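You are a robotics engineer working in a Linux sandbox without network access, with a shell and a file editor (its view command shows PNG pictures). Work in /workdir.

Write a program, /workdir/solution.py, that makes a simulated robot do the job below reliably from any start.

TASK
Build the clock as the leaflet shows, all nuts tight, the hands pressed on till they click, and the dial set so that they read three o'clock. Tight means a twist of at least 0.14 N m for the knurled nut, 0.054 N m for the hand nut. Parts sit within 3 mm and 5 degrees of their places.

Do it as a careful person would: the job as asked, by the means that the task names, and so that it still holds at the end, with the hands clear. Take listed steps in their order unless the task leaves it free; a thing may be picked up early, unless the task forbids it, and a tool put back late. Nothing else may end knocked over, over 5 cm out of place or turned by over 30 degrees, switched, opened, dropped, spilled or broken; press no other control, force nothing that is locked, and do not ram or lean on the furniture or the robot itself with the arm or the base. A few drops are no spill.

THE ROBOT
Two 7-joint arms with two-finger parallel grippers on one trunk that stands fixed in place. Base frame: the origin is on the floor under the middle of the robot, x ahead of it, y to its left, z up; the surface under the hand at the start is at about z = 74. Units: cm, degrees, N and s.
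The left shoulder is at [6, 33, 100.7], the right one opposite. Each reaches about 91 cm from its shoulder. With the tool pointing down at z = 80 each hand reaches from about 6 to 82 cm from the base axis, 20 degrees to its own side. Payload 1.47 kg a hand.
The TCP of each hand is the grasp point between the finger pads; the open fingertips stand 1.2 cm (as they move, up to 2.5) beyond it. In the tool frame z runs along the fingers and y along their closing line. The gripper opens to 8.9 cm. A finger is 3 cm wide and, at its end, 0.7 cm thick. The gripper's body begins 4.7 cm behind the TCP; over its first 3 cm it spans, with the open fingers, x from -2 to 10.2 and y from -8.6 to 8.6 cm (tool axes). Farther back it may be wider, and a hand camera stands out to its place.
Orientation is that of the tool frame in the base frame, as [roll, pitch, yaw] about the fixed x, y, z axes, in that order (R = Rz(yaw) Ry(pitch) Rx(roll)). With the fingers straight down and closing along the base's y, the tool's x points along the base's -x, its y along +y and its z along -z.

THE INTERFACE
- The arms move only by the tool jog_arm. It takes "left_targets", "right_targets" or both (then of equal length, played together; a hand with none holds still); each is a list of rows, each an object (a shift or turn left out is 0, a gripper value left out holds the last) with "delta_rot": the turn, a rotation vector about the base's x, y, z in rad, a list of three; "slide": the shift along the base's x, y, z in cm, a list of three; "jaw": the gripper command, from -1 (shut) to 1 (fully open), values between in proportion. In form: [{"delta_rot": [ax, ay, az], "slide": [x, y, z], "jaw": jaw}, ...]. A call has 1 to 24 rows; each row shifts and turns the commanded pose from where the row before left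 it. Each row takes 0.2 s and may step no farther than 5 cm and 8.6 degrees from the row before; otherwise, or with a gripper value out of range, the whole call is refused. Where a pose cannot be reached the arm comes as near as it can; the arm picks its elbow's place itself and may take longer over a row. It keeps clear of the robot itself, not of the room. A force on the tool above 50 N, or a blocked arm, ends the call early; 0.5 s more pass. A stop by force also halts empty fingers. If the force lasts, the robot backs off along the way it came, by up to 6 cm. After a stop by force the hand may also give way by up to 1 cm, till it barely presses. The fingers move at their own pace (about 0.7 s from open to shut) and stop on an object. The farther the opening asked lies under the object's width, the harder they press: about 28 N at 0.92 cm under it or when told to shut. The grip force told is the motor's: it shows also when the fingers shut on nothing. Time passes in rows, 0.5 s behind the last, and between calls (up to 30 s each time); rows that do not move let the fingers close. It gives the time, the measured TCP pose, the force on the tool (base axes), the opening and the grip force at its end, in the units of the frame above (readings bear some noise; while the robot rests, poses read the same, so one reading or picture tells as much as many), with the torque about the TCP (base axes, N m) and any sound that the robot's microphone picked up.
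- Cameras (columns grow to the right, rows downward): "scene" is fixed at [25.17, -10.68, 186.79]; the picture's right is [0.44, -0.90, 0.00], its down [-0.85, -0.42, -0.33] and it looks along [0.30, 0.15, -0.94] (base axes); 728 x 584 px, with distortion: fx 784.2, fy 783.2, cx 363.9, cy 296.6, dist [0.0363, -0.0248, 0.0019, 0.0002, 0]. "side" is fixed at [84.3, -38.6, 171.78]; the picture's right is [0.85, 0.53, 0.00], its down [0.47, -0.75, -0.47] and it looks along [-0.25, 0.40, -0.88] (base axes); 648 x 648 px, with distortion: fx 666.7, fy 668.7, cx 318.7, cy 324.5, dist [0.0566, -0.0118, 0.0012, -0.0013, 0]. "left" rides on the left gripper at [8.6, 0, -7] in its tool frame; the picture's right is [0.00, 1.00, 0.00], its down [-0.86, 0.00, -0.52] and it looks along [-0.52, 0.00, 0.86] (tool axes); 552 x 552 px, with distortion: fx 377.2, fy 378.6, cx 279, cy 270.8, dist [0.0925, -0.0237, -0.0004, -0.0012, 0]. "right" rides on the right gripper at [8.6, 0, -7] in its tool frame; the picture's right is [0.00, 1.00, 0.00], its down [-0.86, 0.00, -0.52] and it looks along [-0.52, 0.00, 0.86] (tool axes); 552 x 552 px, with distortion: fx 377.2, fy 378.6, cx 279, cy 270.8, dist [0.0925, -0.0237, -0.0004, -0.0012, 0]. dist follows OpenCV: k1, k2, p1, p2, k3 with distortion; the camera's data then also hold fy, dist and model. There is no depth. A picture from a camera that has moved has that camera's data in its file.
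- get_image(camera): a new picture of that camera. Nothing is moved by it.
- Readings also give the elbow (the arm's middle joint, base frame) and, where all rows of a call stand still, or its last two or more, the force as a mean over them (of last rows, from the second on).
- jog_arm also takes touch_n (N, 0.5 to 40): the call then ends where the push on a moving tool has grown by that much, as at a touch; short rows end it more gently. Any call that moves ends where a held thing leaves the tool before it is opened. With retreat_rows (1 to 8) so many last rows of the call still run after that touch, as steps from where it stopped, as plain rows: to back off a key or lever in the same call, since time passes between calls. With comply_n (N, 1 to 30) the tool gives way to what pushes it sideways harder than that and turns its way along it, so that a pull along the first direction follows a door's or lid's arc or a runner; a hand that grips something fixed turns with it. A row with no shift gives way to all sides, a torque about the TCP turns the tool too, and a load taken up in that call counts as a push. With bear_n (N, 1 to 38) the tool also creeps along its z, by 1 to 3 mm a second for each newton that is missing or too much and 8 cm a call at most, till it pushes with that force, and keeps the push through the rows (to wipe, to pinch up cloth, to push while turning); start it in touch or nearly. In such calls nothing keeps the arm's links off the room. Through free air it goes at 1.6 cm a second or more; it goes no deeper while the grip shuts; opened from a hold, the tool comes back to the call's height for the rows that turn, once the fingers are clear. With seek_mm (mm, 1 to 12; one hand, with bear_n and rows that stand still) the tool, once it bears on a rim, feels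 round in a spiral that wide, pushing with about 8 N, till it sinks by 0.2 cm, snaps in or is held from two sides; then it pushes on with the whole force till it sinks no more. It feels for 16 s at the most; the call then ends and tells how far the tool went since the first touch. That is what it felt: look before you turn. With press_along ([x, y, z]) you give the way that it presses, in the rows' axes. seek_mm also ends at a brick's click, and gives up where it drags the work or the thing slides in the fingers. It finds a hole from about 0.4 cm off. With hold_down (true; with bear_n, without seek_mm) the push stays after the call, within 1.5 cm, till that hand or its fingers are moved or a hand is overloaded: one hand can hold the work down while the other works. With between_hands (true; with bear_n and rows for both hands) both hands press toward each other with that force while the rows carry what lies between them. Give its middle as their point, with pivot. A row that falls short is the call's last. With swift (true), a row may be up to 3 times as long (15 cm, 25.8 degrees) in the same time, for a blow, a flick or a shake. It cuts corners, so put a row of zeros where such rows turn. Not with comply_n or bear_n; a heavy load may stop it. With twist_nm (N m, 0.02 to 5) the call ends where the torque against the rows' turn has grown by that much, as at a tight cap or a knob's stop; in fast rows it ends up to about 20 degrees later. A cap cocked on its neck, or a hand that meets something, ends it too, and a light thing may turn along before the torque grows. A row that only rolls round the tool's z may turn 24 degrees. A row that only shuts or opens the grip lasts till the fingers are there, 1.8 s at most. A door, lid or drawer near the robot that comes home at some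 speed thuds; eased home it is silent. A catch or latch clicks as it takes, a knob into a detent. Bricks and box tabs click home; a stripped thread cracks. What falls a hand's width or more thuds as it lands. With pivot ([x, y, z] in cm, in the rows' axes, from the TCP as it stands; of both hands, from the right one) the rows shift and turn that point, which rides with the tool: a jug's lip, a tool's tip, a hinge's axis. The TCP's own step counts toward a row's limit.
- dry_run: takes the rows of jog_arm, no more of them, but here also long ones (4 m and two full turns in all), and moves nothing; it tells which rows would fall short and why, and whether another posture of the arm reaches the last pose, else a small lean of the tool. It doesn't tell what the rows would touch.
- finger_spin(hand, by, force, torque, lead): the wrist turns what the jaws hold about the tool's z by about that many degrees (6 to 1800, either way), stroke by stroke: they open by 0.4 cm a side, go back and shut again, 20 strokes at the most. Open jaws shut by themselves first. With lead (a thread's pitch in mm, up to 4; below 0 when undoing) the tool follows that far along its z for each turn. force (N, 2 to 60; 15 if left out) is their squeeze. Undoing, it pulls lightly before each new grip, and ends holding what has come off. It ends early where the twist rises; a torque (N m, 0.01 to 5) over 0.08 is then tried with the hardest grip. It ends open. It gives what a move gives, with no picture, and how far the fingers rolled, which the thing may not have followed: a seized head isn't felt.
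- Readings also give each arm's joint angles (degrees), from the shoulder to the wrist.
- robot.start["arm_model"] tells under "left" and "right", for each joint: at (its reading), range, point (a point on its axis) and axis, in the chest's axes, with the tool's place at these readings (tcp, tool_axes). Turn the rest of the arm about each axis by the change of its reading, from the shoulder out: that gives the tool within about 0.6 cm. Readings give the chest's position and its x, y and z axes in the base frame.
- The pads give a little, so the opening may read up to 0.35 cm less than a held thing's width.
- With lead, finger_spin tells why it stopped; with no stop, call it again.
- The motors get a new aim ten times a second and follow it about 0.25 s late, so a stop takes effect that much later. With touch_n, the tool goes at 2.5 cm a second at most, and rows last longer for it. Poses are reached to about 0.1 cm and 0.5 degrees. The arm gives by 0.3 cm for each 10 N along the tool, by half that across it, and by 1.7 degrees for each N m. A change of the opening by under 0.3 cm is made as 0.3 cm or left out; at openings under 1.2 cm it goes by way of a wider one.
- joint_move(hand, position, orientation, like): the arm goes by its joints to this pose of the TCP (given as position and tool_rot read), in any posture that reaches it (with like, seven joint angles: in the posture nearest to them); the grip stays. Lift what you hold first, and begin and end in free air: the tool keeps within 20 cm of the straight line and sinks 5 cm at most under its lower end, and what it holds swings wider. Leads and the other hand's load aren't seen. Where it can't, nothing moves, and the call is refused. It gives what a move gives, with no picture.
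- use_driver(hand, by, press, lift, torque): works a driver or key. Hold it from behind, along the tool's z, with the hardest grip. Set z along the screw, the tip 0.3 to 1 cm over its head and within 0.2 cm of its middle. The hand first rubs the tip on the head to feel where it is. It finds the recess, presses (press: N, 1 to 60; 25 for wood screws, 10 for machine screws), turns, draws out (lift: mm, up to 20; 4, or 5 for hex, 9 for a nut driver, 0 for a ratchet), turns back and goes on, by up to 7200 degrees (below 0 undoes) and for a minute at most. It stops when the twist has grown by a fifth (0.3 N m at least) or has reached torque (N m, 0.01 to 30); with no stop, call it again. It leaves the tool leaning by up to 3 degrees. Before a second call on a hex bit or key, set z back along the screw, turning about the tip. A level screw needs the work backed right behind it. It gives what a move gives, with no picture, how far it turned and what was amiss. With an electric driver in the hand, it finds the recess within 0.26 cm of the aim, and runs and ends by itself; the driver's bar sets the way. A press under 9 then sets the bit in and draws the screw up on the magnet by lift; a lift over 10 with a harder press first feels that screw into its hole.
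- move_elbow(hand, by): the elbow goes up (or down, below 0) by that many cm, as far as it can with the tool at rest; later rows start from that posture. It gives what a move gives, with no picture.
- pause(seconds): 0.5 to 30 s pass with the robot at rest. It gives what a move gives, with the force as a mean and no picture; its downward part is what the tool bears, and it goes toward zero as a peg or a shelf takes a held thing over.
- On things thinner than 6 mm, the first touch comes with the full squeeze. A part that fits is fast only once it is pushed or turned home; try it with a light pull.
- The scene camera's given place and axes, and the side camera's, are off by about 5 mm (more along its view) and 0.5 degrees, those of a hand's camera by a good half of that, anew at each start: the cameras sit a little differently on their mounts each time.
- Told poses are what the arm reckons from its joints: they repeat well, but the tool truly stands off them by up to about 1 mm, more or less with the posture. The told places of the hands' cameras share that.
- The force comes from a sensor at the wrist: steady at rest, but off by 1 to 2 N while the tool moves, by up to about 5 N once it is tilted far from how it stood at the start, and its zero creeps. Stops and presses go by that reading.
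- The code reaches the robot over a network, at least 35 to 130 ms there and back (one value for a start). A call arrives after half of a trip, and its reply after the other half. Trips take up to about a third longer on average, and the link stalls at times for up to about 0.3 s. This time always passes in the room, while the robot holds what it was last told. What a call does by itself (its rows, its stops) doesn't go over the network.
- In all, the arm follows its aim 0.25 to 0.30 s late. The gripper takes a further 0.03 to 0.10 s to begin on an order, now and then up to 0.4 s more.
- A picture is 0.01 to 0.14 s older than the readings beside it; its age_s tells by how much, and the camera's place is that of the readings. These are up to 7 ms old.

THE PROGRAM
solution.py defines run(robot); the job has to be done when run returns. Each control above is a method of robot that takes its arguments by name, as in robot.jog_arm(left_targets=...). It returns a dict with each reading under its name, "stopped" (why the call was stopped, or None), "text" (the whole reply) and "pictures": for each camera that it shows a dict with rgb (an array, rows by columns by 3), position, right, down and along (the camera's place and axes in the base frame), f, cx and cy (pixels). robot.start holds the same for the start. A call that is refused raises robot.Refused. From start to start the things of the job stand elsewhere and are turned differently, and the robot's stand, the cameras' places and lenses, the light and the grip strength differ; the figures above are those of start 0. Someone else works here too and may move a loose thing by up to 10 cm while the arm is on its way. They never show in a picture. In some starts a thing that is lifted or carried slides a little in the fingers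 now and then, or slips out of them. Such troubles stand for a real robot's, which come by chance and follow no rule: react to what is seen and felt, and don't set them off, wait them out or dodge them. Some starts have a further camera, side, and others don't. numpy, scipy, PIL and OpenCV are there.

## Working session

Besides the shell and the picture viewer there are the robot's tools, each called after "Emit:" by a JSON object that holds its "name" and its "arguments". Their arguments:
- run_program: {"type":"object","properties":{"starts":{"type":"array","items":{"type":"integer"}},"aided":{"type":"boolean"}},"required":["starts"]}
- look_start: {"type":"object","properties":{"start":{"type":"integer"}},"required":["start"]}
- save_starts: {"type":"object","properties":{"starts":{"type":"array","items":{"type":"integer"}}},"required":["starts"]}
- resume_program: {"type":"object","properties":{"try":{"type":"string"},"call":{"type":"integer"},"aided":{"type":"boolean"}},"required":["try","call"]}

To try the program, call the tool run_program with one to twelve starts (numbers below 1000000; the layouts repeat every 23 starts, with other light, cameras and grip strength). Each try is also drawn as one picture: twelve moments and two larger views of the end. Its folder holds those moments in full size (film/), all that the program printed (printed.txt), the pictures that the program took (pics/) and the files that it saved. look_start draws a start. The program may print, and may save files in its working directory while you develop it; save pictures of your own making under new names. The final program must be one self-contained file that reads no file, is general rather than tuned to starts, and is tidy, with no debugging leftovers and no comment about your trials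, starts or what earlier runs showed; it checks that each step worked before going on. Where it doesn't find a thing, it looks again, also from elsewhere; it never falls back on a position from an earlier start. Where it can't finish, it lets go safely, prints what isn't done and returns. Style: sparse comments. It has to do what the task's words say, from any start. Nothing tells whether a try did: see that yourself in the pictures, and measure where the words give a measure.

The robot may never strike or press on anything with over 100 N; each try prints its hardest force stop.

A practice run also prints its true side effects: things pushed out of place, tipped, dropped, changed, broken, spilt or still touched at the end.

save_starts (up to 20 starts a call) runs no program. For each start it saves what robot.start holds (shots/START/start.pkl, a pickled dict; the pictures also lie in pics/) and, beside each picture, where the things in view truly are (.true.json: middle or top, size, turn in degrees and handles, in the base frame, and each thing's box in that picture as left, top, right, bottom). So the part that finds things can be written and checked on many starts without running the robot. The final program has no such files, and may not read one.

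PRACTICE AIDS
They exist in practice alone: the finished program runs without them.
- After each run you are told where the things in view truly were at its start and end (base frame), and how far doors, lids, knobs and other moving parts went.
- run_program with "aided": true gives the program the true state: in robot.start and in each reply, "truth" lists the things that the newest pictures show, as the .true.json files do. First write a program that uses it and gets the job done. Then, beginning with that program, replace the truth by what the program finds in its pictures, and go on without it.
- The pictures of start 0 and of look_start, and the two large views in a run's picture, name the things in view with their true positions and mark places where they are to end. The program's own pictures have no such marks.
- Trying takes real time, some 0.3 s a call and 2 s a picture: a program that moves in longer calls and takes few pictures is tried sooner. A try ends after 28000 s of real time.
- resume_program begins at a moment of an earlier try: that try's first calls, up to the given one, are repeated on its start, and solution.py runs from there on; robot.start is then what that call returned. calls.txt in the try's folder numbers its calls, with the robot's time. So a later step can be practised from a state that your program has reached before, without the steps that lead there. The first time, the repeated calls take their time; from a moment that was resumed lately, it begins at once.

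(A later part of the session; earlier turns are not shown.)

```bash
cd /workdir/dev; cat src/d_find.py
```

```text
# ---------------------------------------------------------------- finding things

BOARD_TOP, REST_TOP = TABLE + 1.0, TABLE + 1.4
LARGE = ("plinth", "board", "front plate", "chapter ring")
HUBS = ("barrel", "centre wheel", "copper wheel", "escape wheel", "anchor")
HANDS = ("hour hand", "minute hand")
NUTS = ("knurled nut", "hand nut")
POINTERS = ("anchor", *HANDS)
SEEN, SURE = 0.22, 0.5
CELL_XS, CELL_YS = np.arange(26.0, 100), np.arange(-76.0, 77)
CELLS = grid(CELL_XS, CELL_YS)


@dataclass(eq=False)
class Thing:
    kind: str
    pose: np.ndarray
    score: float = 1.0
    astray: bool = False    # lying on the clock or leaning on something, at whatever height

    @property
    def shape(self):
        return SHAPES[self.kind]

    @property
    def middle(self):
        return apply(self.pose, self.shape.middle)

    @property
    def puzzling(self):
        """Whether it takes views from two sides to tell which way round the thing lies."""
        return self.kind in POINTERS or tilt(self.pose) > 25 or self.score < SURE

    def credit(self):
        """The score, less for an attitude in which things seldom lie."""
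        return self.score - np.interp(tilt(self.pose), (20, 90, 150), (0, 0.02, 0.08 if self.kind in HUBS + NUTS else 0.03))

    def cloud(self):
        return apply(self.pose, self.shape.cloud)

    def pieces(self):
        """The cloud in convex pieces."""
        if self.kind == "plinth":
            return [self.cloud()[self.shape.cloud[:, 2] < 2.5]]
        if self.kind != "chapter ring":
            return [self.cloud()]
        bearings = np.degrees(np.arctan2(self.shape.cloud[:, 1], self.shape.cloud[:, 0]))
        return [self.cloud()[np.abs(wrap(bearings - middle)) < 18] for middle in range(0, 360, 30)]

    def resembles(self, other):
        return (self.kind == other.kind and np.linalg.norm(self.middle - other.middle) < 1.5
                and abs(tilt(self.pose) - tilt(other.pose)) < 30)

    def covers(self, cells, margin=0.0):
        """Which table cells lie under the thing's outline."""
        hull = ConvexHull(self.cloud()[:, :2]).equations
        return (cells @ hull[:, :2].T + hull[:, 2]).max(1) < margin


def cell_index(points):
    cells = np.round(points[..., :2] - CELLS[0]).astype(int)
    return tuple(np.moveaxis(np.clip(cells, 0, (len(CELL_XS) - 1, len(CELL_YS) - 1)), -1, 0))


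def as_map(values):
    return values.reshape(len(CELL_XS), len(CELL_YS))


def morph(mask, operation, size):
    return cv2.morphologyEx(mask.astype(np.uint8), operation, np.ones((size, size))) > 0


def height_map(cloud):
    heights = np.full((len(CELL_XS), len(CELL_YS)), TABLE, np.float32)
    np.maximum.at(heights, cell_index(cloud), cloud[:, 2])
    return heights


def at_rest(shape, pose):
    """The pose tipped about the shape's middle till it can lie like that on a flat top; None if that is far."""
    lean = tilt(pose)
    rest = min([0] + [tilt(attitude) for attitude in shape.attitudes], key=lambda rest: abs(rest - lean))
    if abs(rest - lean) > (10 if rest else 20):
        return None
    hinge = np.cross(Z, pose[:3, 2])
    middle = frame(apply(pose, shape.middle))
    return middle @ turn(hinge / (np.linalg.norm(hinge) + 1e-12), rest - lean) @ inverse(middle) @ pose


def laid(shape, attitude, yaws):
    """Poses at these yaws with the shape's middle over the origin and its lowest point at height 0."""
    x, y, _ = apply(attitude, shape.middle)
    rest = shift(-x, -y, -apply(attitude, shape.cloud)[:, 2].min()) @ attitude
    return np.array([turn(Z, yaw) @ rest for yaw in yaws])


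def material_share(views, points, colour, grain):
    total, count = np.zeros(len(points)), np.zeros(len(points))
    for view in views:
        shares, seen = view.shares_at(points, view.level_for(points.mean(0), grain))
        total += shares[:, colour] * seen
        count += seen
    return total / np.maximum(count, 1)


def best_yaw(shape, pose, views, yaws, grain):
    poses = np.array([pose @ turn(Z, yaw) for yaw in yaws])
    return poses[agreement(shape, poses, views, grain).argmax()]


def dial_yaw(pose, views):
    """Turns the ring's pose till the holes match and its y axis points at the red twelve."""
    shape = SHAPES["chapter ring"]
    pose = best_yaw(shape, pose, windows(shape, pose, views), np.arange(0, 180, 1.0), 0.12)
    numeral = np.pad(grid(span(-0.5, 0.5, 0.1), span(4.1, 4.9, 0.1)), ((0, 0), (0, 1)), constant_values=0.3)

    def redness(candidate):
        colours = np.log(np.vstack([view.colours_at(apply(candidate, numeral)) for view in views]) + 8.0)
        return np.mean(colours[:, 0] - colours[:, 1]) if len(colours) else -np.inf

    return max((pose, pose @ turn(Z, 180)), key=redness)


def windows(shape, pose, views, margin=1.0):
    """The thing's surroundings in the pictures of the one hand that sees it best: two hands disagree a little."""
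    radius = np.linalg.norm(shape.cloud - shape.middle, axis=1).max() + margin
    parts = [part for view in views if (part := view.window(apply(pose, shape.middle), radius))]
    sides = [[part for part in parts if part.side == side] for side in ("left", "right")]
    return max(sides, key=lambda side: sum(np.count_nonzero(part.clear) for part in side))


def grains_for(kind, pose, views, slack):
    scale = max(view.scale_at(pose[:3, 3]) for view in views)
    finest = max(0.1 if kind in HUBS[:4] else 0.05, 0.75 / scale)
    coarsest = max(2 * finest, SHAPES[kind].grain * min(1.0, 1.5 * slack))
    return [grain for grain in (0.7, 0.4, 0.2, 0.1, 0.05) if finest <= grain <= coarsest]


def tops_under(kind, point, large):
    """The heights on which a thing at this place may be resting."""
    tops = [TABLE, REST_TOP] if kind in LARGE[2:] else [TABLE]
    for thing in large:
        if thing.kind == "board" and kind not in LARGE[:2]:
            margin = max(1.0, SHAPES[kind].radius)
            if thing.covers(point[None, :2], -margin)[0]:
                return [BOARD_TOP]
            if thing.covers(point[None, :2], 0.7)[0]:
                tops.append(BOARD_TOP)
    return tops


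def settle(kind, pose, views, tops, slack=1.0):
    """The best fit near a rough pose, resting on one of the tops (None: at any height); lying flat if that fits."""
    shape = SHAPES[kind]
    views = windows(shape, pose, views)
    if not views:
        return Thing(kind, pose, 0.0)
    grains, reach = grains_for(kind, pose, views, slack), 1.5 * shape.grain * slack
    spin = np.degrees(reach / shape.radius) if shape.period else 0
    leaning, level, benefit = [], [], 0.07 if kind in ("bell", *HANDS) else 0.02 + 0.04 / shape.radius
    for top in tops:
        rise = 2 * reach if top is None else 0
        if kind not in LARGE[:2]:
            axes = frame(apply(pose, shape.middle), pose[:3, :3])
            along = reach * np.hypot(pose[0, :3], pose[1, :3]).round(1) + rise * np.abs(pose[2, :3])
            spread = (*along, 9 * slack, 9 * slack, spin if tilt(pose) < 30 or not spin else 15 * slack)
            leaning.append(Thing(kind, *fit(shape, pose, views, spread, grains, axes, top, 0.002), top is None))
        if (rest := at_rest(shape, pose if tilt(pose) < 20 else leaning[-1].pose)) is not None:
            spread = (reach, reach, rise, 0, 0, spin if tilt(pose) < 20 else 4)
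            level.append(Thing(kind, *fit(shape, rest, views, spread, grains, top=top), top is None))
    return max(level + leaning, key=lambda thing: thing.score + benefit * (thing in level))


def flipped(kind, pose, view):
    """The pose end for end and as low as before, with a wheel's disc or a hand's boss seen where it was."""
    shape = SHAPES[kind]
    height = 2.8 if kind == "anchor" else shape.middle[2] + 0.15 * ((kind in NUTS) - (kind in HUBS))
    other = pose @ shift(z=height) @ turn(Y, 180) @ shift(z=-height)
    sight = apply(pose, height * Z) - view.pose[:3, 3]
    rise = apply(pose, shape.hull)[:, 2].min() - apply(other, shape.hull)[:, 2].min()
    return frame(sight * rise / sight[2]) @ other


def collar_shows(nut, views):
    """Whether a nut that lies flat is upside down: its proper top is plain."""
    rings = Shape(STEEL, (0, 0, 0), 1.0)
    for inside in (0, 0.08):
        rings.rim(COLLARS[nut.kind] - inside, nut.shape.middle[2] - 0.05, STEEL, 2.0, shading=1)
    return agreement(rings, frame(nut.middle)[None], windows(nut.shape, nut.pose, views), 0.05)[0] > 0.085


def likeliest(things, views):
    """The best of several fits at one spot; a fit that leaves some of its colour uncovered counts for less."""
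    if len(things) == 1:
        return things[0]
    views = windows(things[0].shape, things[0].pose, views, 1.5)

    def uncovered(thing):
        outside, total = 0.0, 1.0
        for view in views:
            covered = np.zeros_like(view.clear)
            covered[tuple(view.indices(thing.cloud(), 0)[::-1])] = 1
            covered = cv2.dilate(covered, np.ones([int(0.6 * view.scale_at(thing.middle)) | 1] * 2))
            colour = (view.maps(0)[2][..., thing.shape.colour] > 128) & (view.clear > 0)
            outside, total = outside + np.count_nonzero(colour > covered), total + np.count_nonzero(colour)
        return outside / total

    return max(things, key=lambda thing: thing.credit() - 0.45 * uncovered(thing))


def identify(kind, pose, views, tops):
    """Fits a rough pose, trying the turns that a rough search may have confused."""
    shape = SHAPES[kind]
    if kind == "plinth":
        pose = settle(kind, settle(kind, pose, views, tops).pose, views, tops, 0.2).pose
        ends = [fit(posts(), pose @ turn(Z, yaw), windows(shape, pose, views), (0.1, 0.1, 0.1, 0, 0, 0.4), (0.2, 0.1))
                for yaw in (0, 180)]
        return settle(kind, max(ends, key=lambda end: end[1])[0], views, tops, 0.2)
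    if kind == "chapter ring":
        return settle(kind, dial_yaw(settle(kind, pose, views, tops).pose, views), views, tops, 0.3)
    views = windows(shape, pose, views, 2.0)
    poses = [pose] if kind in LARGE or not views else [pose, flipped(kind, pose, views[-1])]
    if shape.period and kind not in LARGE:
        sectors = np.split(np.arange(0, 360, 3), 4 if 30 < tilt(pose) < 165 else 1)
        poses = [best_yaw(shape, p, views, yaws, shape.grain) for p in poses for yaws in sectors]
    return likeliest([settle(kind, p, views, tops) for p in poses], views)


def leanings(kind):
    """The attitudes in which a part may lean on something."""
    if kind in LARGE:
        return [turn(Y, lean) for lean in (20, 40, 60) if kind == "chapter ring"]
    return [turn(Y, lean) @ turn(Z, roll) for lean in range(22, 170, 23) for roll in range(0, SHAPES[kind].period or 1, 45)]


def search(kind, views, large, cells=CELLS, toppled=(), keep=3, heights=None):
    """The likeliest poses of a kind of thing over these cells, best first: upright, or in the toppled attitudes.

    It rests beside or on the large things, or else at about the given heights.
    """
    shape = SHAPES[kind]
    if toppled:
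        attitudes = np.vstack([laid(shape, a, range(0, 360, 18)) for a in toppled])
    else:
        step = 360 if kind == "chapter ring" else 130 * shape.grain / shape.radius if kind in LARGE else 15
        attitudes = laid(shape, np.eye(4), np.arange(0, shape.period or 1, step))
    lift = np.mean(attitudes[:, 2, :3] @ shape.middle + attitudes[:, 2, 3])
    radius = {"chapter ring": 4.7, "plinth": 5, "board": 6, "front plate": 1.8}.get(kind)
    probes = np.vstack([spokes(6) * (radius or 0.7), spokes(6, 0.5) * (radius or 0.8 * shape.radius)])
    feet = footholds(kind, large, cells) if heights is None else np.c_[cells, heights]
    if len(feet):
        share = material_share(views, (feet[:, None] + probes + lift * Z).reshape(-1, 3), shape.colour, 0.5)
        feet = feet[share.reshape(-1, 2, 6).mean(2).max(1) > (0.5 if kind in LARGE and not toppled else 0.08)]
    if not len(feet):
        return []
    count = round(0.65 / shape.grain)
    within = (np.arange(count) + 0.5) / count - 0.5
    feet = (feet[:, None] + np.c_[grid(within, within), np.zeros(count ** 2)]).reshape(-1, 3)
    scores = np.zeros((len(feet), len(attitudes)))
    for part in np.array_split(np.arange(len(feet)), scores.size // 20000 + 1):
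        poses = np.repeat(attitudes[None], len(part), 0)
        poses[:, :, :3, 3] += feet[part, None]
        scores[part] = agreement(shape, poses.reshape(-1, 4, 4), views, shape.grain, True).reshape(len(part), -1)
    found, peaks = [], scores.max(1)
    while len(found) < keep and peaks.max() > max(0.1, 0.4 * scores.max()):
        near = (np.linalg.norm(feet - feet[peaks.argmax()], axis=1) < 1.3 + 0.2 * shape.radius) & (peaks > 0)
        peaks[near], local, fits = 0, scores[near], []
        tops = tops_under(kind, feet[near][local.max(1).argmax()], large) if heights is None else [None]
        for _ in range(4 if toppled else 1):
            foot, attitude = np.unravel_index(local.argmax(), local.shape)
            fits.append(identify(kind, frame(feet[near][foot]) @ attitudes[attitude], views, tops))
            local[:, attitudes[:, :3, 2] @ attitudes[attitude, :3, 2] > 0.9] = 0
        found.append(likeliest(fits, views))
    return sorted(found, key=Thing.credit, reverse=True)


def footholds(kind, large, cells):
    """Where a kind of thing may rest: on the table or the board, but not under another large thing."""
    for thing in large:
        if thing.kind not in ("board", kind):
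            cells = cells[~thing.covers(cells, -0.7)]
    heights = np.full(len(cells), TABLE + 0.7 if kind in LARGE[2:] else TABLE)
    for thing in large:
        if thing.kind == "board" != kind:
            heights[thing.covers(cells)] = BOARD_TOP
    return np.c_[cells, heights]


def assign(kinds, candidates):
    """One candidate for each kind, no two at one spot, with the best sum of scores."""
    spots = []
    for thing in sorted(candidates, key=Thing.credit, reverse=True):
        near = [spot for spot in spots if np.linalg.norm((spot[0].middle - thing.middle)[:2])
                < (1.4 if max(tilt(thing.pose), tilt(spot[0].pose)) < 30 else 2.4)]
        if near:
            near[0].append(thing)
        else:
            spots.append([thing])
    best = [[next((t for t in spot if t.kind == kind), None) for spot in spots] for kind in kinds]
    gains = np.array([[max(0, t.credit() - SEEN) ** 2 if t else 0 for t in row] for row in best])
    pairs = zip(*linear_sum_assignment(gains.reshape(len(kinds), len(spots)), maximize=True))
    return [best[row][column] for row, column in pairs if gains[row, column] > 0]


def hemmed_in(thing, views):
    """How much of a blue part's surroundings is not seen to be bare: the edge of a box can look like a blade."""
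    if thing.shape.colour != BLUE:
        return 0.0
    around = thing.middle[:2] + grid(*[np.arange(-7, 7, 0.4)] * 2)
    gaps = cKDTree(thing.cloud()[:, :2]).query(around)[0]
    halo = at_height(around[(gaps > 0.6) & (gaps < 1.4)], thing.middle[2])
    return max(0.0, 0.75 - sum(material_share(views, halo, colour, 0.2).mean() for colour in (GREEN, WOOD)))


def take_stock(kinds, views, clock, doubts, handled, within_reach, was_bare):
    """The board and those of the listed parts that the pictures show beside the clock.

    doubts are things that did not stand a closer look; the same kind at the same place counts for less.
    Kinds that were handled may also have fallen onto the plate or the ring.
    """
    def finds(kind, *where, **how):
        things = search(kind, views, large, *where, **how)
        for thing in things:
            thing.score -= 0.12 * sum(thing.resembles(doubt) for doubt in doubts) + hemmed_in(thing, views)
            if kind not in LARGE:
                # Print and the table's edge can look like a part; what lies where it was bare before is one.
                thing.score -= 0.6 * np.mean(~level[cell_index(thing.cloud())])
                thing.score += 0.15 * (np.linalg.norm(new - thing.middle[:2], axis=1) < 1.5).any()
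        return sorted(things, key=Thing.credit, reverse=True)

    large = clock[:1]
    for kind in LARGE[1:]:
        if kind == "board" or kind in kinds:
            large += [thing for thing in finds(kind, keep=2)[:1] if thing.score > 0.3]
    ground = Ground(views, large + clock[1:])
    flat = was_bare | ground.bare | as_map(np.any([thing.covers(CELLS) for thing in large], 0))
    level = ~morph(~flat, cv2.MORPH_OPEN, 9)
    new = ground.low[morph(was_bare, cv2.MORPH_ERODE, 3)[cell_index(ground.low)], :2]
    cells = CELLS[within_reach & level.ravel()]
    views = [view.without(piece for thing in clock for piece in thing.pieces()) for view in views]
    small = [kind for kind in kinds if kind not in LARGE]
    candidates = [thing for kind in dict.fromkeys(small) for thing in finds(kind, cells, keep=3 + small.count(kind))]
    sure = [thing for thing in assign(small, candidates)
            if thing.score > (0.55 if thing.kind in HANDS else 0.42) and tilt(thing.pose) < 25]
    # The others are looked for in all attitudes, with the sure ones blanked out.
    for thing in sure:
        small.remove(thing.kind)
        cells = cells[cKDTree(thing.cloud()[:, :2]).query(cells)[0] > 0.7]
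    views = [view.without(thing.cloud() for thing in sure) for view in views]
    candidates = []
    flats = [(CELLS[thing.covers(CELLS)], thing.middle[2]) for thing in large if thing.kind in LARGE[2:]]
    for kind in dict.fromkeys(small):
        for toppled in ((), SHAPES[kind].attitudes):
            candidates += finds(kind, cells, toppled, keep=2 + small.count(kind))
            for over, top in flats if kind in handled else []:
                finds_there = [thing for z in (TABLE, top) for thing in finds(kind, over, toppled, 1, np.full(len(over), z))]
                candidates += [thing for thing in finds_there if thing.score > 0.42]
    return large[1:] + sure + assign(small, candidates)


def search_nearby(thing, views):
    """A clear fit of a part that leans on something near where it was thought to lie, in a list that may be empty."""
    if len(views) < 2 or not leanings(thing.kind):
        return []
    cells = CELLS[np.linalg.norm(CELLS - thing.middle[:2], axis=1) < 2.3]
    heights = np.full(len(cells), thing.cloud()[:, 2].min() + 0.2)
    found = search(thing.kind, views, [], cells, leanings(thing.kind), 1, heights)
    return [replace(thing, score=thing.score - 0.04) for thing in found if thing.score > 0.4]


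def search_astray(kind, views, clock, doubts):
    """A part of this kind that lies somewhere on the clock, or None."""
    cells = CELLS[clock[0].covers(CELLS, 1.0)]
    tops = cv2.morphologyEx(height_map(np.vstack([thing.cloud() for thing in clock])), cv2.MORPH_OPEN, np.ones((3, 3)))
    if kind in LARGE:
        ways = [((), cv2.dilate(tops, np.ones((9, 9))))]
        ways += [(leanings(kind), np.full_like(tops, TABLE + foot)) for foot in (0, 2.45) if leanings(kind)]
    else:
        ways = [((), tops), (SHAPES[kind].attitudes, tops)]
    wheels = [cKDTree(thing.cloud()) for thing in clock if thing.kind in HUBS]
    found = [thing for toppled, heights in ways
             for thing in search(kind, views, [], cells, toppled, 2 if kind in LARGE else 5, heights[cell_index(cells)])
             if not any(thing.resembles(other) for other in clock + doubts)
             and all(np.mean(wheel.query(thing.cloud())[0] < 0.25) < 0.33 for wheel in wheels)]
    best = max(found, key=Thing.credit, default=None)
    return best if best and best.credit() > 0.24 else None


def fit_clock(pose, fitted, view, load=None):
    """The plinth's pose near a known one, from those edges of it and of the parts on it that are in sight."""
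    shape = Shape(BRASS, SHAPES["plinth"].middle, SHAPES["plinth"].radius)
    if load:
        view = view.without(apply(view.tool, piece) for piece in load.pieces())
    uncovered = view
    for thing in fitted[::-1] + [Thing("plinth", np.eye(4))]:
        if thing.kind in LARGE + ("knurled nut",):
            edges = thing.shape.edges.copy()
            edges[:, :12] = (edges[:, :12].reshape(-1, 3) @ thing.pose[:3, :3].T).reshape(-1, 12)
            edges[:, :3] += thing.pose[:3, 3]
            edges[:, 13] *= 1 if thing.kind in LARGE else 0.3
            u, v = view.indices(apply(pose, edges[:, :3]), 0)
            shape.edges = np.vstack([shape.edges, edges[uncovered.clear[v, u] > 0]])
        uncovered = uncovered.without(apply(pose, piece) for piece in thing.pieces())
    start = shift(z=TABLE - pose[2, 3]) @ pose
    if not len(shape.edges):
        return Thing("plinth", start, 0.0)
    return Thing("plinth", *fit(shape, start, [view], (0.2, 0.2, 0.06, 0, 0, 1.0), (0.2, 0.1, 0.05), trust=0.006))


class Ground:
    """Which table cells are bare, and what stands on it that no known thing explains."""

    def __init__(self, views, things):
        cells = grid(*(np.arange(axis[0], axis[-1] + 1, 0.5) for axis in (CELL_XS, CELL_YS)))
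        floor = np.c_[cells, np.full(len(cells), TABLE + 0.3)]
        known = np.vstack([thing.cloud() for thing in things] + [np.zeros((0, 3))])
        sighted, bare, strange, blue = np.zeros((4, len(cells)), bool)
        for view in views:
            shares, seen = view.shares_at(floor, 1)
            explained = np.zeros(view.rgb.shape[:2], np.uint8)
            explained[tuple(view.indices(known, 0)[::-1])] = 1
            explained = cv2.dilate(explained, np.ones((11, 11), np.uint8))
            sighted |= seen
            bare |= seen & (shares[:, GREEN] > 0.5)
            strange |= seen & (explained[tuple(view.indices(floor, 0)[::-1])] == 0)
            blue |= seen & (shares[:, BLUE] > 0.5)
        sighted, bare, strange, blue = (mask.reshape(2 * len(CELL_XS), -1) for mask in (sighted, bare, strange, blue))
        taken = morph(strange & ~bare, cv2.MORPH_OPEN, 2)
        # Blue patches are taken to be a box that goes on out of sight, other bulky ones a leaning card.
        box = morph(taken & blue, cv2.MORPH_OPEN, 6)
        for _ in range(12):
            box = morph(box, cv2.MORPH_DILATE, 3) & ~bare & (taken | ~sighted)
        taken |= box
        bulky = morph(taken, cv2.MORPH_OPEN, 15) | box
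        run = np.zeros(bare.shape)
        for row in range(1, len(run)):
            run[row] = (run[row - 1] + 0.5) * bulky[row]
        heights = np.where(box, 11, np.clip(1.8 * run, REST_TOP - TABLE, 27))
        tops = np.c_[CELLS, TABLE + heights[::2, ::2].ravel()][bulky[::2, ::2].ravel()]
        posts = tops[(tops[:, :2] % 2 == 0).all(1)]
        sides = [posts[posts[:, 2] > z] * (X + Y) + z * Z for z in TABLE + np.arange(2, 26, 3)]
        self.bare = bare[::2, ::2]
        self.low, self.bulky = at_height(cells[(taken & ~bulky).ravel()], REST_TOP), np.vstack([tops, *sides])
```

```bash
cd /workdir/dev; cat src/e_arm.py src/f_plan.py
```

```text
# ---------------------------------------------------------------- the arms

CRUISE, POISED, LIFT = 97.0, 4.5, 3.0


class Setback(Exception):
    """A step went wrong in a way that a new look and a new try may mend."""


class Refusal(Setback):
    """The robot would not make a move."""


class Arm:
    """One arm: its reach, its moves, its gripper and its camera."""

    def __init__(self, robot, side):
        self.robot, self.side, self.reply = robot, side, robot.start
        model = robot.start["arm_model"][side]
        chest = frame(robot.start["chest position"], np.array(robot.start["chest axes"]).T)
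        self.zero, self.limits = np.radians(model["at"]), np.radians(model["range"])
        self.points, axes = apply(chest, model["point"]), np.array(model["axis"]) @ chest[:3, :3].T
        self.axes = axes / np.linalg.norm(axes, axis=1, keepdims=True)
        self.tool = chest @ frame(model["tcp"], np.array(model["tool_axes"]).T)
        self.shoulder = self.points[1, :2]
        self.home = self.lookout(42, 43 if side == "left" else -47)
        self.pose = self.measured()
        self.mount, self.green, self.held = None, None, None
        self.edges = CELLS[[0, -1]]

    @staticmethod
    def lookout(x, y, z=110):
        """The pose that has the camera at this place, looking straight down."""
        pose = aimed(0, 31)
        return frame(np.array([x, y, z]) - apply(pose, CAMERA[:3, 3])) @ pose

    def chain(self, angles):
        """For rows of joint angles: the tool's poses, and each joint's point and axis."""
        links, points, axes = np.tile(np.eye(4), (len(angles), 1, 1)), [], []
        for point, axis, change in zip(self.points, self.axes, (angles - self.zero).T):
            points.append(links[:, :3, :3] @ point + links[:, :3, 3])
            axes.append(links[:, :3, :3] @ axis)
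            joint = np.tile(np.eye(4), (len(angles), 1, 1))
            joint[:, :3, :3] = Rotation.from_rotvec(np.outer(change, axis)).as_matrix()
            joint[:, :3, 3] = point - joint[:, :3, :3] @ point
            links = links @ joint
        return links @ self.tool, np.stack(points, 1), np.stack(axes, 1)

    def clear_of_walls(self, poses):
        """A wall may stand wherever the table ends."""
        outline = (HAND_OUTLINE @ poses[:, :3, :3].transpose(0, 2, 1) + poses[:, None, :3, 3])[..., :2]
        return (outline < self.edges[1] - 0.5).all((1, 2)) & (outline[..., 1] > self.edges[0, 1] + 0.5).all(1)

    def reach(self, poses):
        """For each pose: whether it is reached with the elbow straight up, the joint angles, and the wrist."""
        poses, moving = np.array(poses), [0, 1, 3, 4, 5]
        angles = np.tile([0, 0.2, 0, 1.7, 0, 1.2, 0], (len(poses), 1))
        x, y = (poses[:, :2, 3] - self.shoulder).T
        angles[:, 0] = np.arctan2(y, x) * np.sign(self.axes[0, 2])
        for _ in range(30):
            tools, points, axes = self.chain(angles)
            along, axes, levers = tools[:, None, :3, 2], axes[:, moving], tools[:, None, :3, 3] - points[:, moving]
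            error = np.c_[(poses - tools)[:, :3, 3] / 30, (poses - tools)[:, :3, 2]]
            if np.abs(error).max() < 1e-4:
                break
            slope = np.concatenate([np.cross(axes, levers) / 30, np.cross(axes, along)], 2)
            step = np.linalg.solve(slope @ slope.transpose(0, 2, 1) + 3e-4 * np.eye(5), slope @ error[..., None])[..., 0]
            angles[:, moving] += step / np.maximum(1, np.abs(step).max(1, keepdims=True) / 0.4)
        roll = tools[:, :3, :3].transpose(0, 2, 1) @ poses[:, :3, :3]
        angles[:, 6] = np.arctan2(roll[:, 1, 0], roll[:, 0, 0]) * np.sign(self.axes[6] @ self.tool[:3, 2])
        within = ((angles > self.limits[:, 0] + 0.1) & (angles < self.limits[:, 1] - 0.1)).all(1)
        wrists = points[:, 4]
        within &= (wrists[:, 0] > 14) & (np.linalg.norm(wrists[:, :2] - self.shoulder * (1, -1), axis=1) > 27)
        within &= self.clear_of_walls(poses)
        return within & (np.abs(error).max(1) < 1e-3) & (angles[:, 3] > 0.5), np.degrees(angles), wrists

    def first_reached(self, poses):
        return next((pose for pose, reached in zip(poses, self.reach(poses)[0]) if reached), None)

    def leaves_free(self, poses):
        """Which poses of the other hand are well clear of this one while it is parked."""
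        return np.linalg.norm(poses[:, :2, 3] - self.home[:2, 3], axis=1) > 23

    def standing_back(self, pose):
        """Where the camera has a good view of what the fingers are to take at this pose."""
        inward = self.shoulder - pose[:2, 3]
        inward /= np.linalg.norm(inward)
        poses = [shift(*inward * nearer) @ pose @ shift(z=-back) for back in (11, 8) for nearer in (0, 1.5, 3, 5)]
        return next(iter(np.array(poses)[self.reach(poses)[0]]), pose @ shift(z=-POISED))

    def read(self, name):
        return self.reply[f"{self.side}_{name}"]

    def measured(self):
        return frame(self.read("position"), Rotation.from_euler("xyz", self.read("tool_rot"), degrees=True).as_matrix())

    def command(self, control, aim=None, **arguments):
        """Makes a call and tells why it stopped, if it did. A pose that was reached is known better than it reads."""
        try:
            self.reply = getattr(self.robot, control)(**arguments)
        except self.robot.Refused as refusal:
            raise Refusal(f"the {self.side} arm refused a move: {refusal}") from None
        self.pose = self.measured()
        if aim is not None and apart(aim, self.pose) < 0.2 and np.linalg.norm(rotation_between(aim, self.pose)) < 0.012:
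            self.pose = aim
        stopped = self.reply["stopped"]
        if self.held and (self.read("opening") < self.held.grip.width / 2 or "left the tool" in str(stopped)):
            kind, self.held = self.held.kind, None
            raise Setback(f"the {kind} slipped out of the fingers")
        return stopped

    def jog(self, rows, aim=None, **options):
        for part in np.array_split(rows, (len(rows) + 23) // 24):
            if stopped := self.command("jog_arm", aim, **{f"{self.side}_targets": list(part)}, **options):
                return stopped
        return None

    def glide(self, *poses, step=3.0, opening=None, **options):
        """Goes straight through the poses, easing in and out, and tells why it stopped, if it did."""
        rows = []
        for last, pose in zip((self.pose, *poses), poses):
            slide, spin = pose[:3, 3] - last[:3, 3], rotation_between(last, pose)
            count = int(1.4 * max(np.linalg.norm(slide) / step, np.degrees(np.linalg.norm(spin)) / 8)) + 1
            rows += [jog_row(slide * share, spin * share) for share in easing(count)]
        if opening is not None:
            rows[0]["jaw"] = jaw(opening)
        stopped = self.jog(rows + [{}], poses[-1], **options)
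        if "left the tool" in str(stopped):
            # No part is held: the fingers only came off something that they had been touching.
            return self.glide(poses[-1], step=step, opening=opening, **options)
        return stopped

    def follow(self, path):
        """Goes along closely spaced poses, one to a row; tells whether it got to the last."""
        if apart(self.pose, path[0]) > 0.5:
            self.go(path[0], step=2.0)
        rows = [jog_row(b[:3, 3] - a[:3, 3], rotation_between(a, b)) for a, b in zip([self.pose, *path[1:]], path[1:])]
        self.jog(rows + [{}], path[-1])
        return apart(self.pose, path[-1]) < 1 and np.linalg.norm(rotation_between(self.pose, path[-1])) < 0.05

    def go(self, *poses, **options):
        if stopped := self.glide(*poses, **options):
            raise Setback(f"the {self.side} arm did not get through: {stopped}")

    def lift(self, height, step, way=Z, **options):
        """Goes straight up, or the given way, and tells whether nothing held the tool back."""
        goal = frame(height * way) @ self.pose
        if (bearing := self.read("force")[2]) > 2:
            self.jog([jog_row(0.03 * bearing * Z)])
        return not self.glide(goal, step=step, touch_n=8, **options)

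    def way_up(self, pose):
        """Two poses: straight up from this one as far as the arm goes, then at cruising height with room to turn."""
        rises = np.arange(CRUISE - pose[2, 3], 0, -1.5)
        high = self.first_reached([shift(z=rise) @ pose for rise in (*rises, 0)])
        right, left = self.edges[:, 1] + (13, -13) - pose[1, 3]
        over = shift(0, np.clip(0, right, left), max(0, CRUISE - pose[2, 3])) @ pose
        inward = self.shoulder - over[:2, 3]
        over = self.first_reached([shift(*inward * max(0, 1 - limit / np.linalg.norm(inward))) @ over
                                   for limit in range(64, 30, -4)])
        return [pose if high is None else high] + ([] if over is None else [over])

    def rise(self):
        way = self.way_up(self.pose)
        if apart(way[-1], self.pose) > 1.5:
            self.go(*way)

    def swing(self, pose, halvings=3):
        """Goes to a pose by the joints, in shorter stages if the robot finds no way."""
        reached, angles, _ = self.reach([pose])
        if not reached[0]:
            raise Refusal(f"the {self.side} arm cannot reach a pose")
        orientation = Rotation.from_matrix(pose[:3, :3]).as_euler("xyz", degrees=True)
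        way = self.chain(np.radians(np.linspace(self.read("joint angles"), angles[0], 13)))[0]
        try:
            if not self.clear_of_walls(way[1:]).all():
                raise Refusal(f"the {self.side} arm would swing beyond the table")
            stopped = self.command("joint_move", pose, hand=self.side, position=pose[:3, 3].tolist(),
                                   orientation=orientation.tolist(), like=angles[0].tolist())
        except Refusal:
            if not halvings:
                raise
            self.swing(self.way_up(way[6])[-1], halvings - 1)
            return self.swing(pose, halvings - 1)
        if stopped:
            raise Setback(f"the {self.side} arm did not get through: {stopped}")

    def travel(self, pose, **options):
        """Goes to a pose by way of the cruising height."""
        self.rise()
        way = self.way_up(pose)
        self.swing(way[-1])
        self.go(*way[-2::-1], pose, **options)

    def park(self):
        if apart(self.pose, self.home) > 1:
            self.rise()
            self.swing(self.home)

    def grip(self, opening):
        self.jog([{"jaw": jaw(opening)}], self.pose)
        return self.read("opening")

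    def picture(self):
        return self.robot.get_image(camera=self.side)["pictures"][self.side]

    def view(self, picture):
        return View(picture, self.mount, self.green, self.read("opening"), self.side)

    def look(self):
        view = self.view(self.picture())
        self.pose = view.tool
        return view


def jaw(opening):
    return float(np.clip(2 * opening / OPEN - 1, -1, 1))


def jog_row(slide, spin=np.zeros(3)):
    return {"slide": np.array(slide, float).tolist(), "delta_rot": np.array(spin, float).tolist()}


def easing(count):
    """The shares of a way for so many rows, small at both ends."""
    shares = np.sin(np.pi * (np.arange(count) + 1) / (count + 1)) ** 0.5
    return shares / shares.sum()


# ---------------------------------------------------------------- grasps

@dataclass
class Grip:
    """Where the fingers take a part: on a band of its round wall, from low to high above its foot."""
    width: float
    low: float
    high: float
    steepest: float = 0     # the lean of the tool with which the part may still be fitted
    facing: float = None    # the side of the part that should be turned to the camera
    offset: float = 0       # from the part's axis, along the closing line
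    slack: float = 1.5

    @property
    def opening(self):
        return self.width + self.slack


GRIPS = {
    "barrel": Grip(1.2, 2.7, 4.2, 10), "centre wheel": Grip(1.2, 2.7, 4.2, 10),
    "copper wheel": Grip(1.2, 2.8, 4.2, 10), "escape wheel": Grip(1.2, 3.15, 4.2, 10),
    "anchor": Grip(1.2, 3.15, 4.2, 10, facing=-90), "front plate": Grip(1.4, 0.6, 1.7, 10, facing=90),
    "knurled nut": Grip(2.17, 0.25, 1.2), "hand nut": Grip(1.65, 0.25, 1.05), "bell": Grip(4.74, 0.1, 0.5, 10),
    "chapter ring": Grip(2.59, -0.4, 0.3, 30, offset=4.52),
    "hour hand": Grip(1.42, 0.35, 1.0, facing=0), "minute hand": Grip(1.42, 0.35, 1.0, facing=90),
}
# Where a part may be pinched, only to be turned or moved: width, height, distance from the axis, bearing.
UPPER_HUB = (1.2, 3.6)
WAISTS = {
    "barrel": [(5.44, 0.35), (4.3, 1.0), UPPER_HUB], "centre wheel": [(4.4, 1.8), (1.55, 0.6), UPPER_HUB],
    "copper wheel": [(3.76, 2.25), (1.55, 0.8), UPPER_HUB], "escape wheel": [(3.16, 2.77), (1.55, 1.0), UPPER_HUB],
    "anchor": [(1.2, 1.2), UPPER_HUB, (0.5, 2.8, 1.7, -36.4), (0.5, 2.8, 1.7, -143.6)],
    "bell": [(4.74, 0.3)], "knurled nut": [(2.17, 0.5)], "hand nut": [(1.65, 0.4)],
    **{hand: [(1.42, 0.3), (1.42, 0.75)] for hand in HANDS},
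}
# The same between two faces: thickness, height, distance from the axis.
FACES = {
    "barrel": [(1.38, 0.7, 1.9)], "knurled nut": [(1.2, 0.6, 0.5)], "hand nut": [(1.08, 0.54, 0.4)],
    **{kind: [(4.2, 2.1, 0.2)] for kind in HUBS[1:]}, **{hand: [(1.0, 0.5, 0.3)] for hand in HANDS},
}
AZIMUTHS = 24
PITCHES = (0, 10, -10, 20, -20, 30, -30, 40, -40, 50, -50, 60, 70)
# The lean up to which a part that is let go falls onto its foot, and that beyond which it falls onto its head.
STEADY = {kind: 7 if kind in HUBS[1:] else 52 if kind in HANDS else 38 for kind in GRIPS} | {"bell": 59}
CAPSIZING = {"bell": 59, "knurled nut": 104, "hand nut": 104}


@dataclass(eq=False)
class Load(Thing):
    """A part in the fingers, with its pose in the tool's frame."""
    grip: Grip = None
    origin: np.ndarray = None   # the tool's pose where the part was taken
    gauged: np.ndarray = None   # its pose when the view was taken
    view: View = None

    @property
    def pitch(self):
        return pitches_of(inverse(self.pose))


def azimuths(thing, count):
    uphill = np.degrees(np.arctan2(thing.pose[2, 1], thing.pose[2, 0])) if tilt(thing.pose) > 25 else 0
    return uphill + np.arange(count) * 360 / count


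def grasps(thing):
    """The tool's poses in the part's frame, with a small cost for each."""
    grip, shape = GRIPS[thing.kind], thing.shape
    low = max(grip.low, TABLE + 0.06 - thing.pose[2, 3]) if tilt(thing.pose) < 5 else grip.low
    poses, costs = [], []
    for pitch, aside in [(pitch, 0) for pitch in PITCHES] + [(0, 0.9), (0, -0.9)]:
        # The finger's lowest corner stays at the band's foot, and the pad still covers the band's upper half.
        angle, band = np.radians(abs(pitch)), 0.65 * (grip.high - low)
        behind = min(1.58, band * (np.cos(angle) - 0.55) / np.sin(angle)) if pitch else 0
        side = np.sign(pitch)
        finger = shift(aside - side * behind, 0, low) @ aimed(0, pitch) @ shift(side * 1.58, 0, -tip(grip.width))
        for azimuth in azimuths(thing, AZIMUTHS):
            away = 0 if grip.facing is None else abs(wrap(azimuth - grip.facing, shape.period)) / shape.period
            for offset in {grip.offset, -grip.offset}:
                poses.append(turn(Z, azimuth) @ shift(y=offset) @ finger)
                costs.append(1.5 * away + 1.5 * (pitch > 60) + 4 * abs(aside))
    return grip, np.array(poses), np.array(costs)


def pinches(thing, cramped):
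    """Yields sets like that of grasps, from all round each place where the part may be pinched."""
    all_round = thing.shape.period or tilt(thing.pose) > 150
    bearings = azimuths(thing, 2 * AZIMUTHS if cramped else AZIMUTHS if all_round else 2)
    for width, height, *arm in WAISTS.get(thing.kind, []):
        waist = turn(Z, arm[1]) @ shift(arm[0], 0, height) if arm else shift(z=height)
        yield pinch(thing, width, [waist @ turn(Z, bearing) for bearing in ((0, 180) if arm else bearings)], cramped)
    for width, height, distance in FACES.get(thing.kind, []) if cramped else []:
        yield pinch(thing, width, [turn(Z, bearing) @ shift(distance, 0, height) @ turn(X, side)
                                   for bearing in bearings[::6] for side in (90, -90)], cramped)


def pinch(thing, width, lines, cramped):
    """The holds that close along the y axis of one of these poses, wherever the part itself is not in the way."""
    pads = np.array([(0, 0.9), (0, 0.5), (0.95, 0.45), (-0.95, 0.45), (1.25, 0.55), (-1.25, 0.55)]
                    + cramped * [(0, 0.25), (1.35, 0.25), (-1.35, 0.25), (1.35, 1.2), (-1.35, 1.2)])
    approaches = np.array([line @ aimed(0, pitch) for line in lines for pitch in range(-170, 181, 10)])
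    approaches = approaches[approaches[:, :, 2] @ thing.pose[2] < -0.3]
    poses = (approaches[:, None] @ [shift(aside, 0, depth - tip(width)) for aside, depth in pads]).reshape(-1, 4, 4)
    costs = np.tile(2 + pads[:, 0] ** 2 - np.minimum(0.9, pads[:, 1]), len(approaches))
    costs += 4 * np.abs(poses[:, :, 1] @ thing.pose[2])
    x, y, z = np.moveaxis((thing.shape.cloud - poses[:, None, :3, 3]) @ poses[:, :3, :3], -1, 0)
    free = ~((z < -3.8) | (np.abs(x) < 1.78) & (np.abs(y) > width / 2 + 0.16) & (z < tip(width) + 0.2)).any(1)
    return Grip(width, 0, 0.3, slack=0.8 if cramped else 1.5), poses[free], costs[free]


def pitches_of(holds):
    """How far the tool is pitched against the part's axis in each hold."""
    return np.round(np.degrees(np.arctan2(holds[..., 2, 0], -holds[..., 2, 2])), 3)


def least_leans(kind, holds):
    """How nearly upright the part can be put down with each hold; the bell may be let go from a little higher."""
    lowest = -52 if kind == "bell" else -35
    left = np.radians(np.maximum(0, np.abs(wrap(pitches_of(holds) - (70 + lowest) / 2)) - (70 - lowest) / 2))
    return np.degrees(np.arccos(np.cos(left) * np.hypot(holds[:, 2, 0], holds[:, 2, 2]).clip(0, 1)))


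def righting_cost(kind, lean):
    """The trouble that is left after a part is let go at this lean."""
    return np.select([lean <= STEADY[kind], lean <= CAPSIZING.get(kind, 180)],
                     [2 * lean / STEADY[kind], 10 + lean / 12], 40 - lean / 30)


def swept_boxes(closed, opened):
    """One half of the gripper as it shuts, with a margin round its body."""
    fingers = np.stack([finger_boxes(closed)[:4, 0], finger_boxes(opened)[:4, 1]], 1)
    fingers[0, 1, 2] = tip(closed)
    return np.vstack([fingers, BODY_BOXES + [[-0.6], [0.6]]])


def lowest_point(tools, boxes):
    corners = corners_of(np.vstack([boxes, boxes * [1, -1, 1]])).reshape(-1, 3)
    return (tools[..., 2, :3] @ corners.T).min(-1) + tools[..., 2, 3]


def clearance(tool, wrist, boxes, cloud):
    """How near the gripper comes to the cloud; below 0.1 is too near."""
    lowest = lowest_point(tool, boxes)
    if wrist[2] < TABLE + 7.5:
        return 0.0
    cloud = cloud[cloud[:, 2] > lowest - 0.07]
    if (np.sum((cloud - wrist) ** 2, 1) < 7 ** 2).any():
        return 0.0
    points = apply(inverse(tool), cloud)
    points[:, 1] = np.abs(points[:, 1])
    points = points[((points < boxes.max((0, 1)) + 1.5) & (points > boxes.min((0, 1)) - 1.5)).all(1)]
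    outside = np.maximum(np.maximum(boxes[:, :1] - points, points - boxes[:, 1:]), 0)
    return float(np.sqrt(np.min(np.sum(outside ** 2, 2), initial=2.25)))


def tool_costs(arm, other, tools, beside, boxes, cloud):
    """How awkward each tool pose is; infinite unless it and the poses beside it are reached and free."""
    costs = np.full(len(tools), np.inf)
    use = np.flatnonzero((lowest_point(tools, boxes) > TABLE + 0.03) & other.leaves_free(tools))
    if not len(use):
        return costs
    reached, angles, wrists = arm.reach(np.vstack([poses[use] for poses in (tools, *beside)]))
    elbows = angles[:, 3].reshape(-1, len(use)).min(0)
    for i in np.flatnonzero(reached.reshape(-1, len(use)).all(0)):
        gap = clearance(tools[use[i]], wrists[i], boxes, cloud)
        if gap > 0.1:
            posture = (angles[i, 6] / 160) ** 4 + max(0, 50 - elbows[i]) / 20 + np.interp(angles[i, 5], (10, 30), (2.5, 0))
            costs[use[i]] = 4 * (1 - gap / 1.5) ** 3 + posture
    return costs


def curve(start, goal, swing, bulge):
    """Closely spaced poses at height 0 that bend to one side while the tool swings about the vertical."""
    rest = rotation_between(start, turn(Z, -swing) @ goal)
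    way = (goal - start)[:2, 3]
    length = np.linalg.norm(way)
    count = int(1.3 * max(np.hypot(length, 3 * bulge) / 3.5, np.hypot(swing, np.degrees(np.linalg.norm(rest))) / 8)) + 2
    shares = np.cumsum(np.r_[0, easing(count)])
    path = np.array([turn(Z, swing * share) @ frame(rotation=Rotation.from_rotvec(rest * share).as_matrix())
                     @ frame(rotation=start[:3, :3]) for share in shares])
    aside = np.array([-way[1], way[0]]) * bulge / max(length, 1.0)
    path[:, :2, 3] = start[:2, 3] + np.outer(shares, way) + np.outer(4 * shares * (1 - shares), aside)
    return path


def low_path(arm, other, goal, cloud, ground):
    """Poses that take the load to the goal just over the cloud, round bulky things and mostly over the bare table."""
    start, load = arm.pose, arm.held
    heights = np.maximum(cv2.dilate(height_map(cloud), np.ones((5, 5))), TABLE + 1.0) + 1.2
    perils = 8 * cv2.blur(1.0 - ground.bare, (7, 7), borderType=cv2.BORDER_REPLICATE)
    boxes = np.vstack([finger_boxes(load.grip.width), BODY_BOXES])
    body = np.vstack([load.cloud()[::3]] + [at_height(grid(span(x0, x1, 2), span(y0, y1, 2)), z)
                                            for (x0, y0, _), (x1, y1, z) in boxes])
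    yaw = wrap(np.degrees(np.arctan2(goal[1, 1], goal[0, 1]) - np.arctan2(start[1, 1], start[0, 1])))
    options = []
    for swing in (yaw, yaw - np.copysign(360, yaw)):
        for bulge in (0, 6, -6, 12, -12, 19, -19):
            path = curve(start, goal, swing, bulge)
            points = body @ path[:, :3, :3].transpose(0, 2, 1) + path[:, None, :3, 3]
            needed = (heights[cell_index(points)] - points[..., 2]).max(1)
            needed[[0, -1]] = np.maximum(needed[[0, -1]], (start[2, 3], goal[2, 3]))
            rows = np.arange(len(path))
            path[:, 2, 3] = (needed - 1.8 * np.maximum(0, np.abs(rows - rows[:, None]) - 1)).max(1)
            falls = points[..., 2].min(1) + path[:, 2, 3] - TABLE
            options.append((np.sum(falls + perils[cell_index(path[:, :3, 3])]), path))
    boxes = np.vstack([boxes, [[load.cloud().min(0), load.cloud().max(0)]]])
    boxes[-1, 1, 1] = np.abs(boxes[-1, :, 1]).max()
    for _, path in sorted(options, key=lambda option: option[0]):
        reached, angles, wrists = arm.reach(path)
        over_table = path[:, 0, 3] > min(30, start[0, 3], goal[0, 3]) - 0.5
        if ((reached & over_table & other.leaves_free(path)).all() and np.abs(np.diff(angles, axis=0)).max() < 30
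                and all(clearance(tool, wrist, boxes, ground.bulky) > 0.3 for tool, wrist in zip(path[2:-2], wrists[2:]))):
            return path
    return None
```

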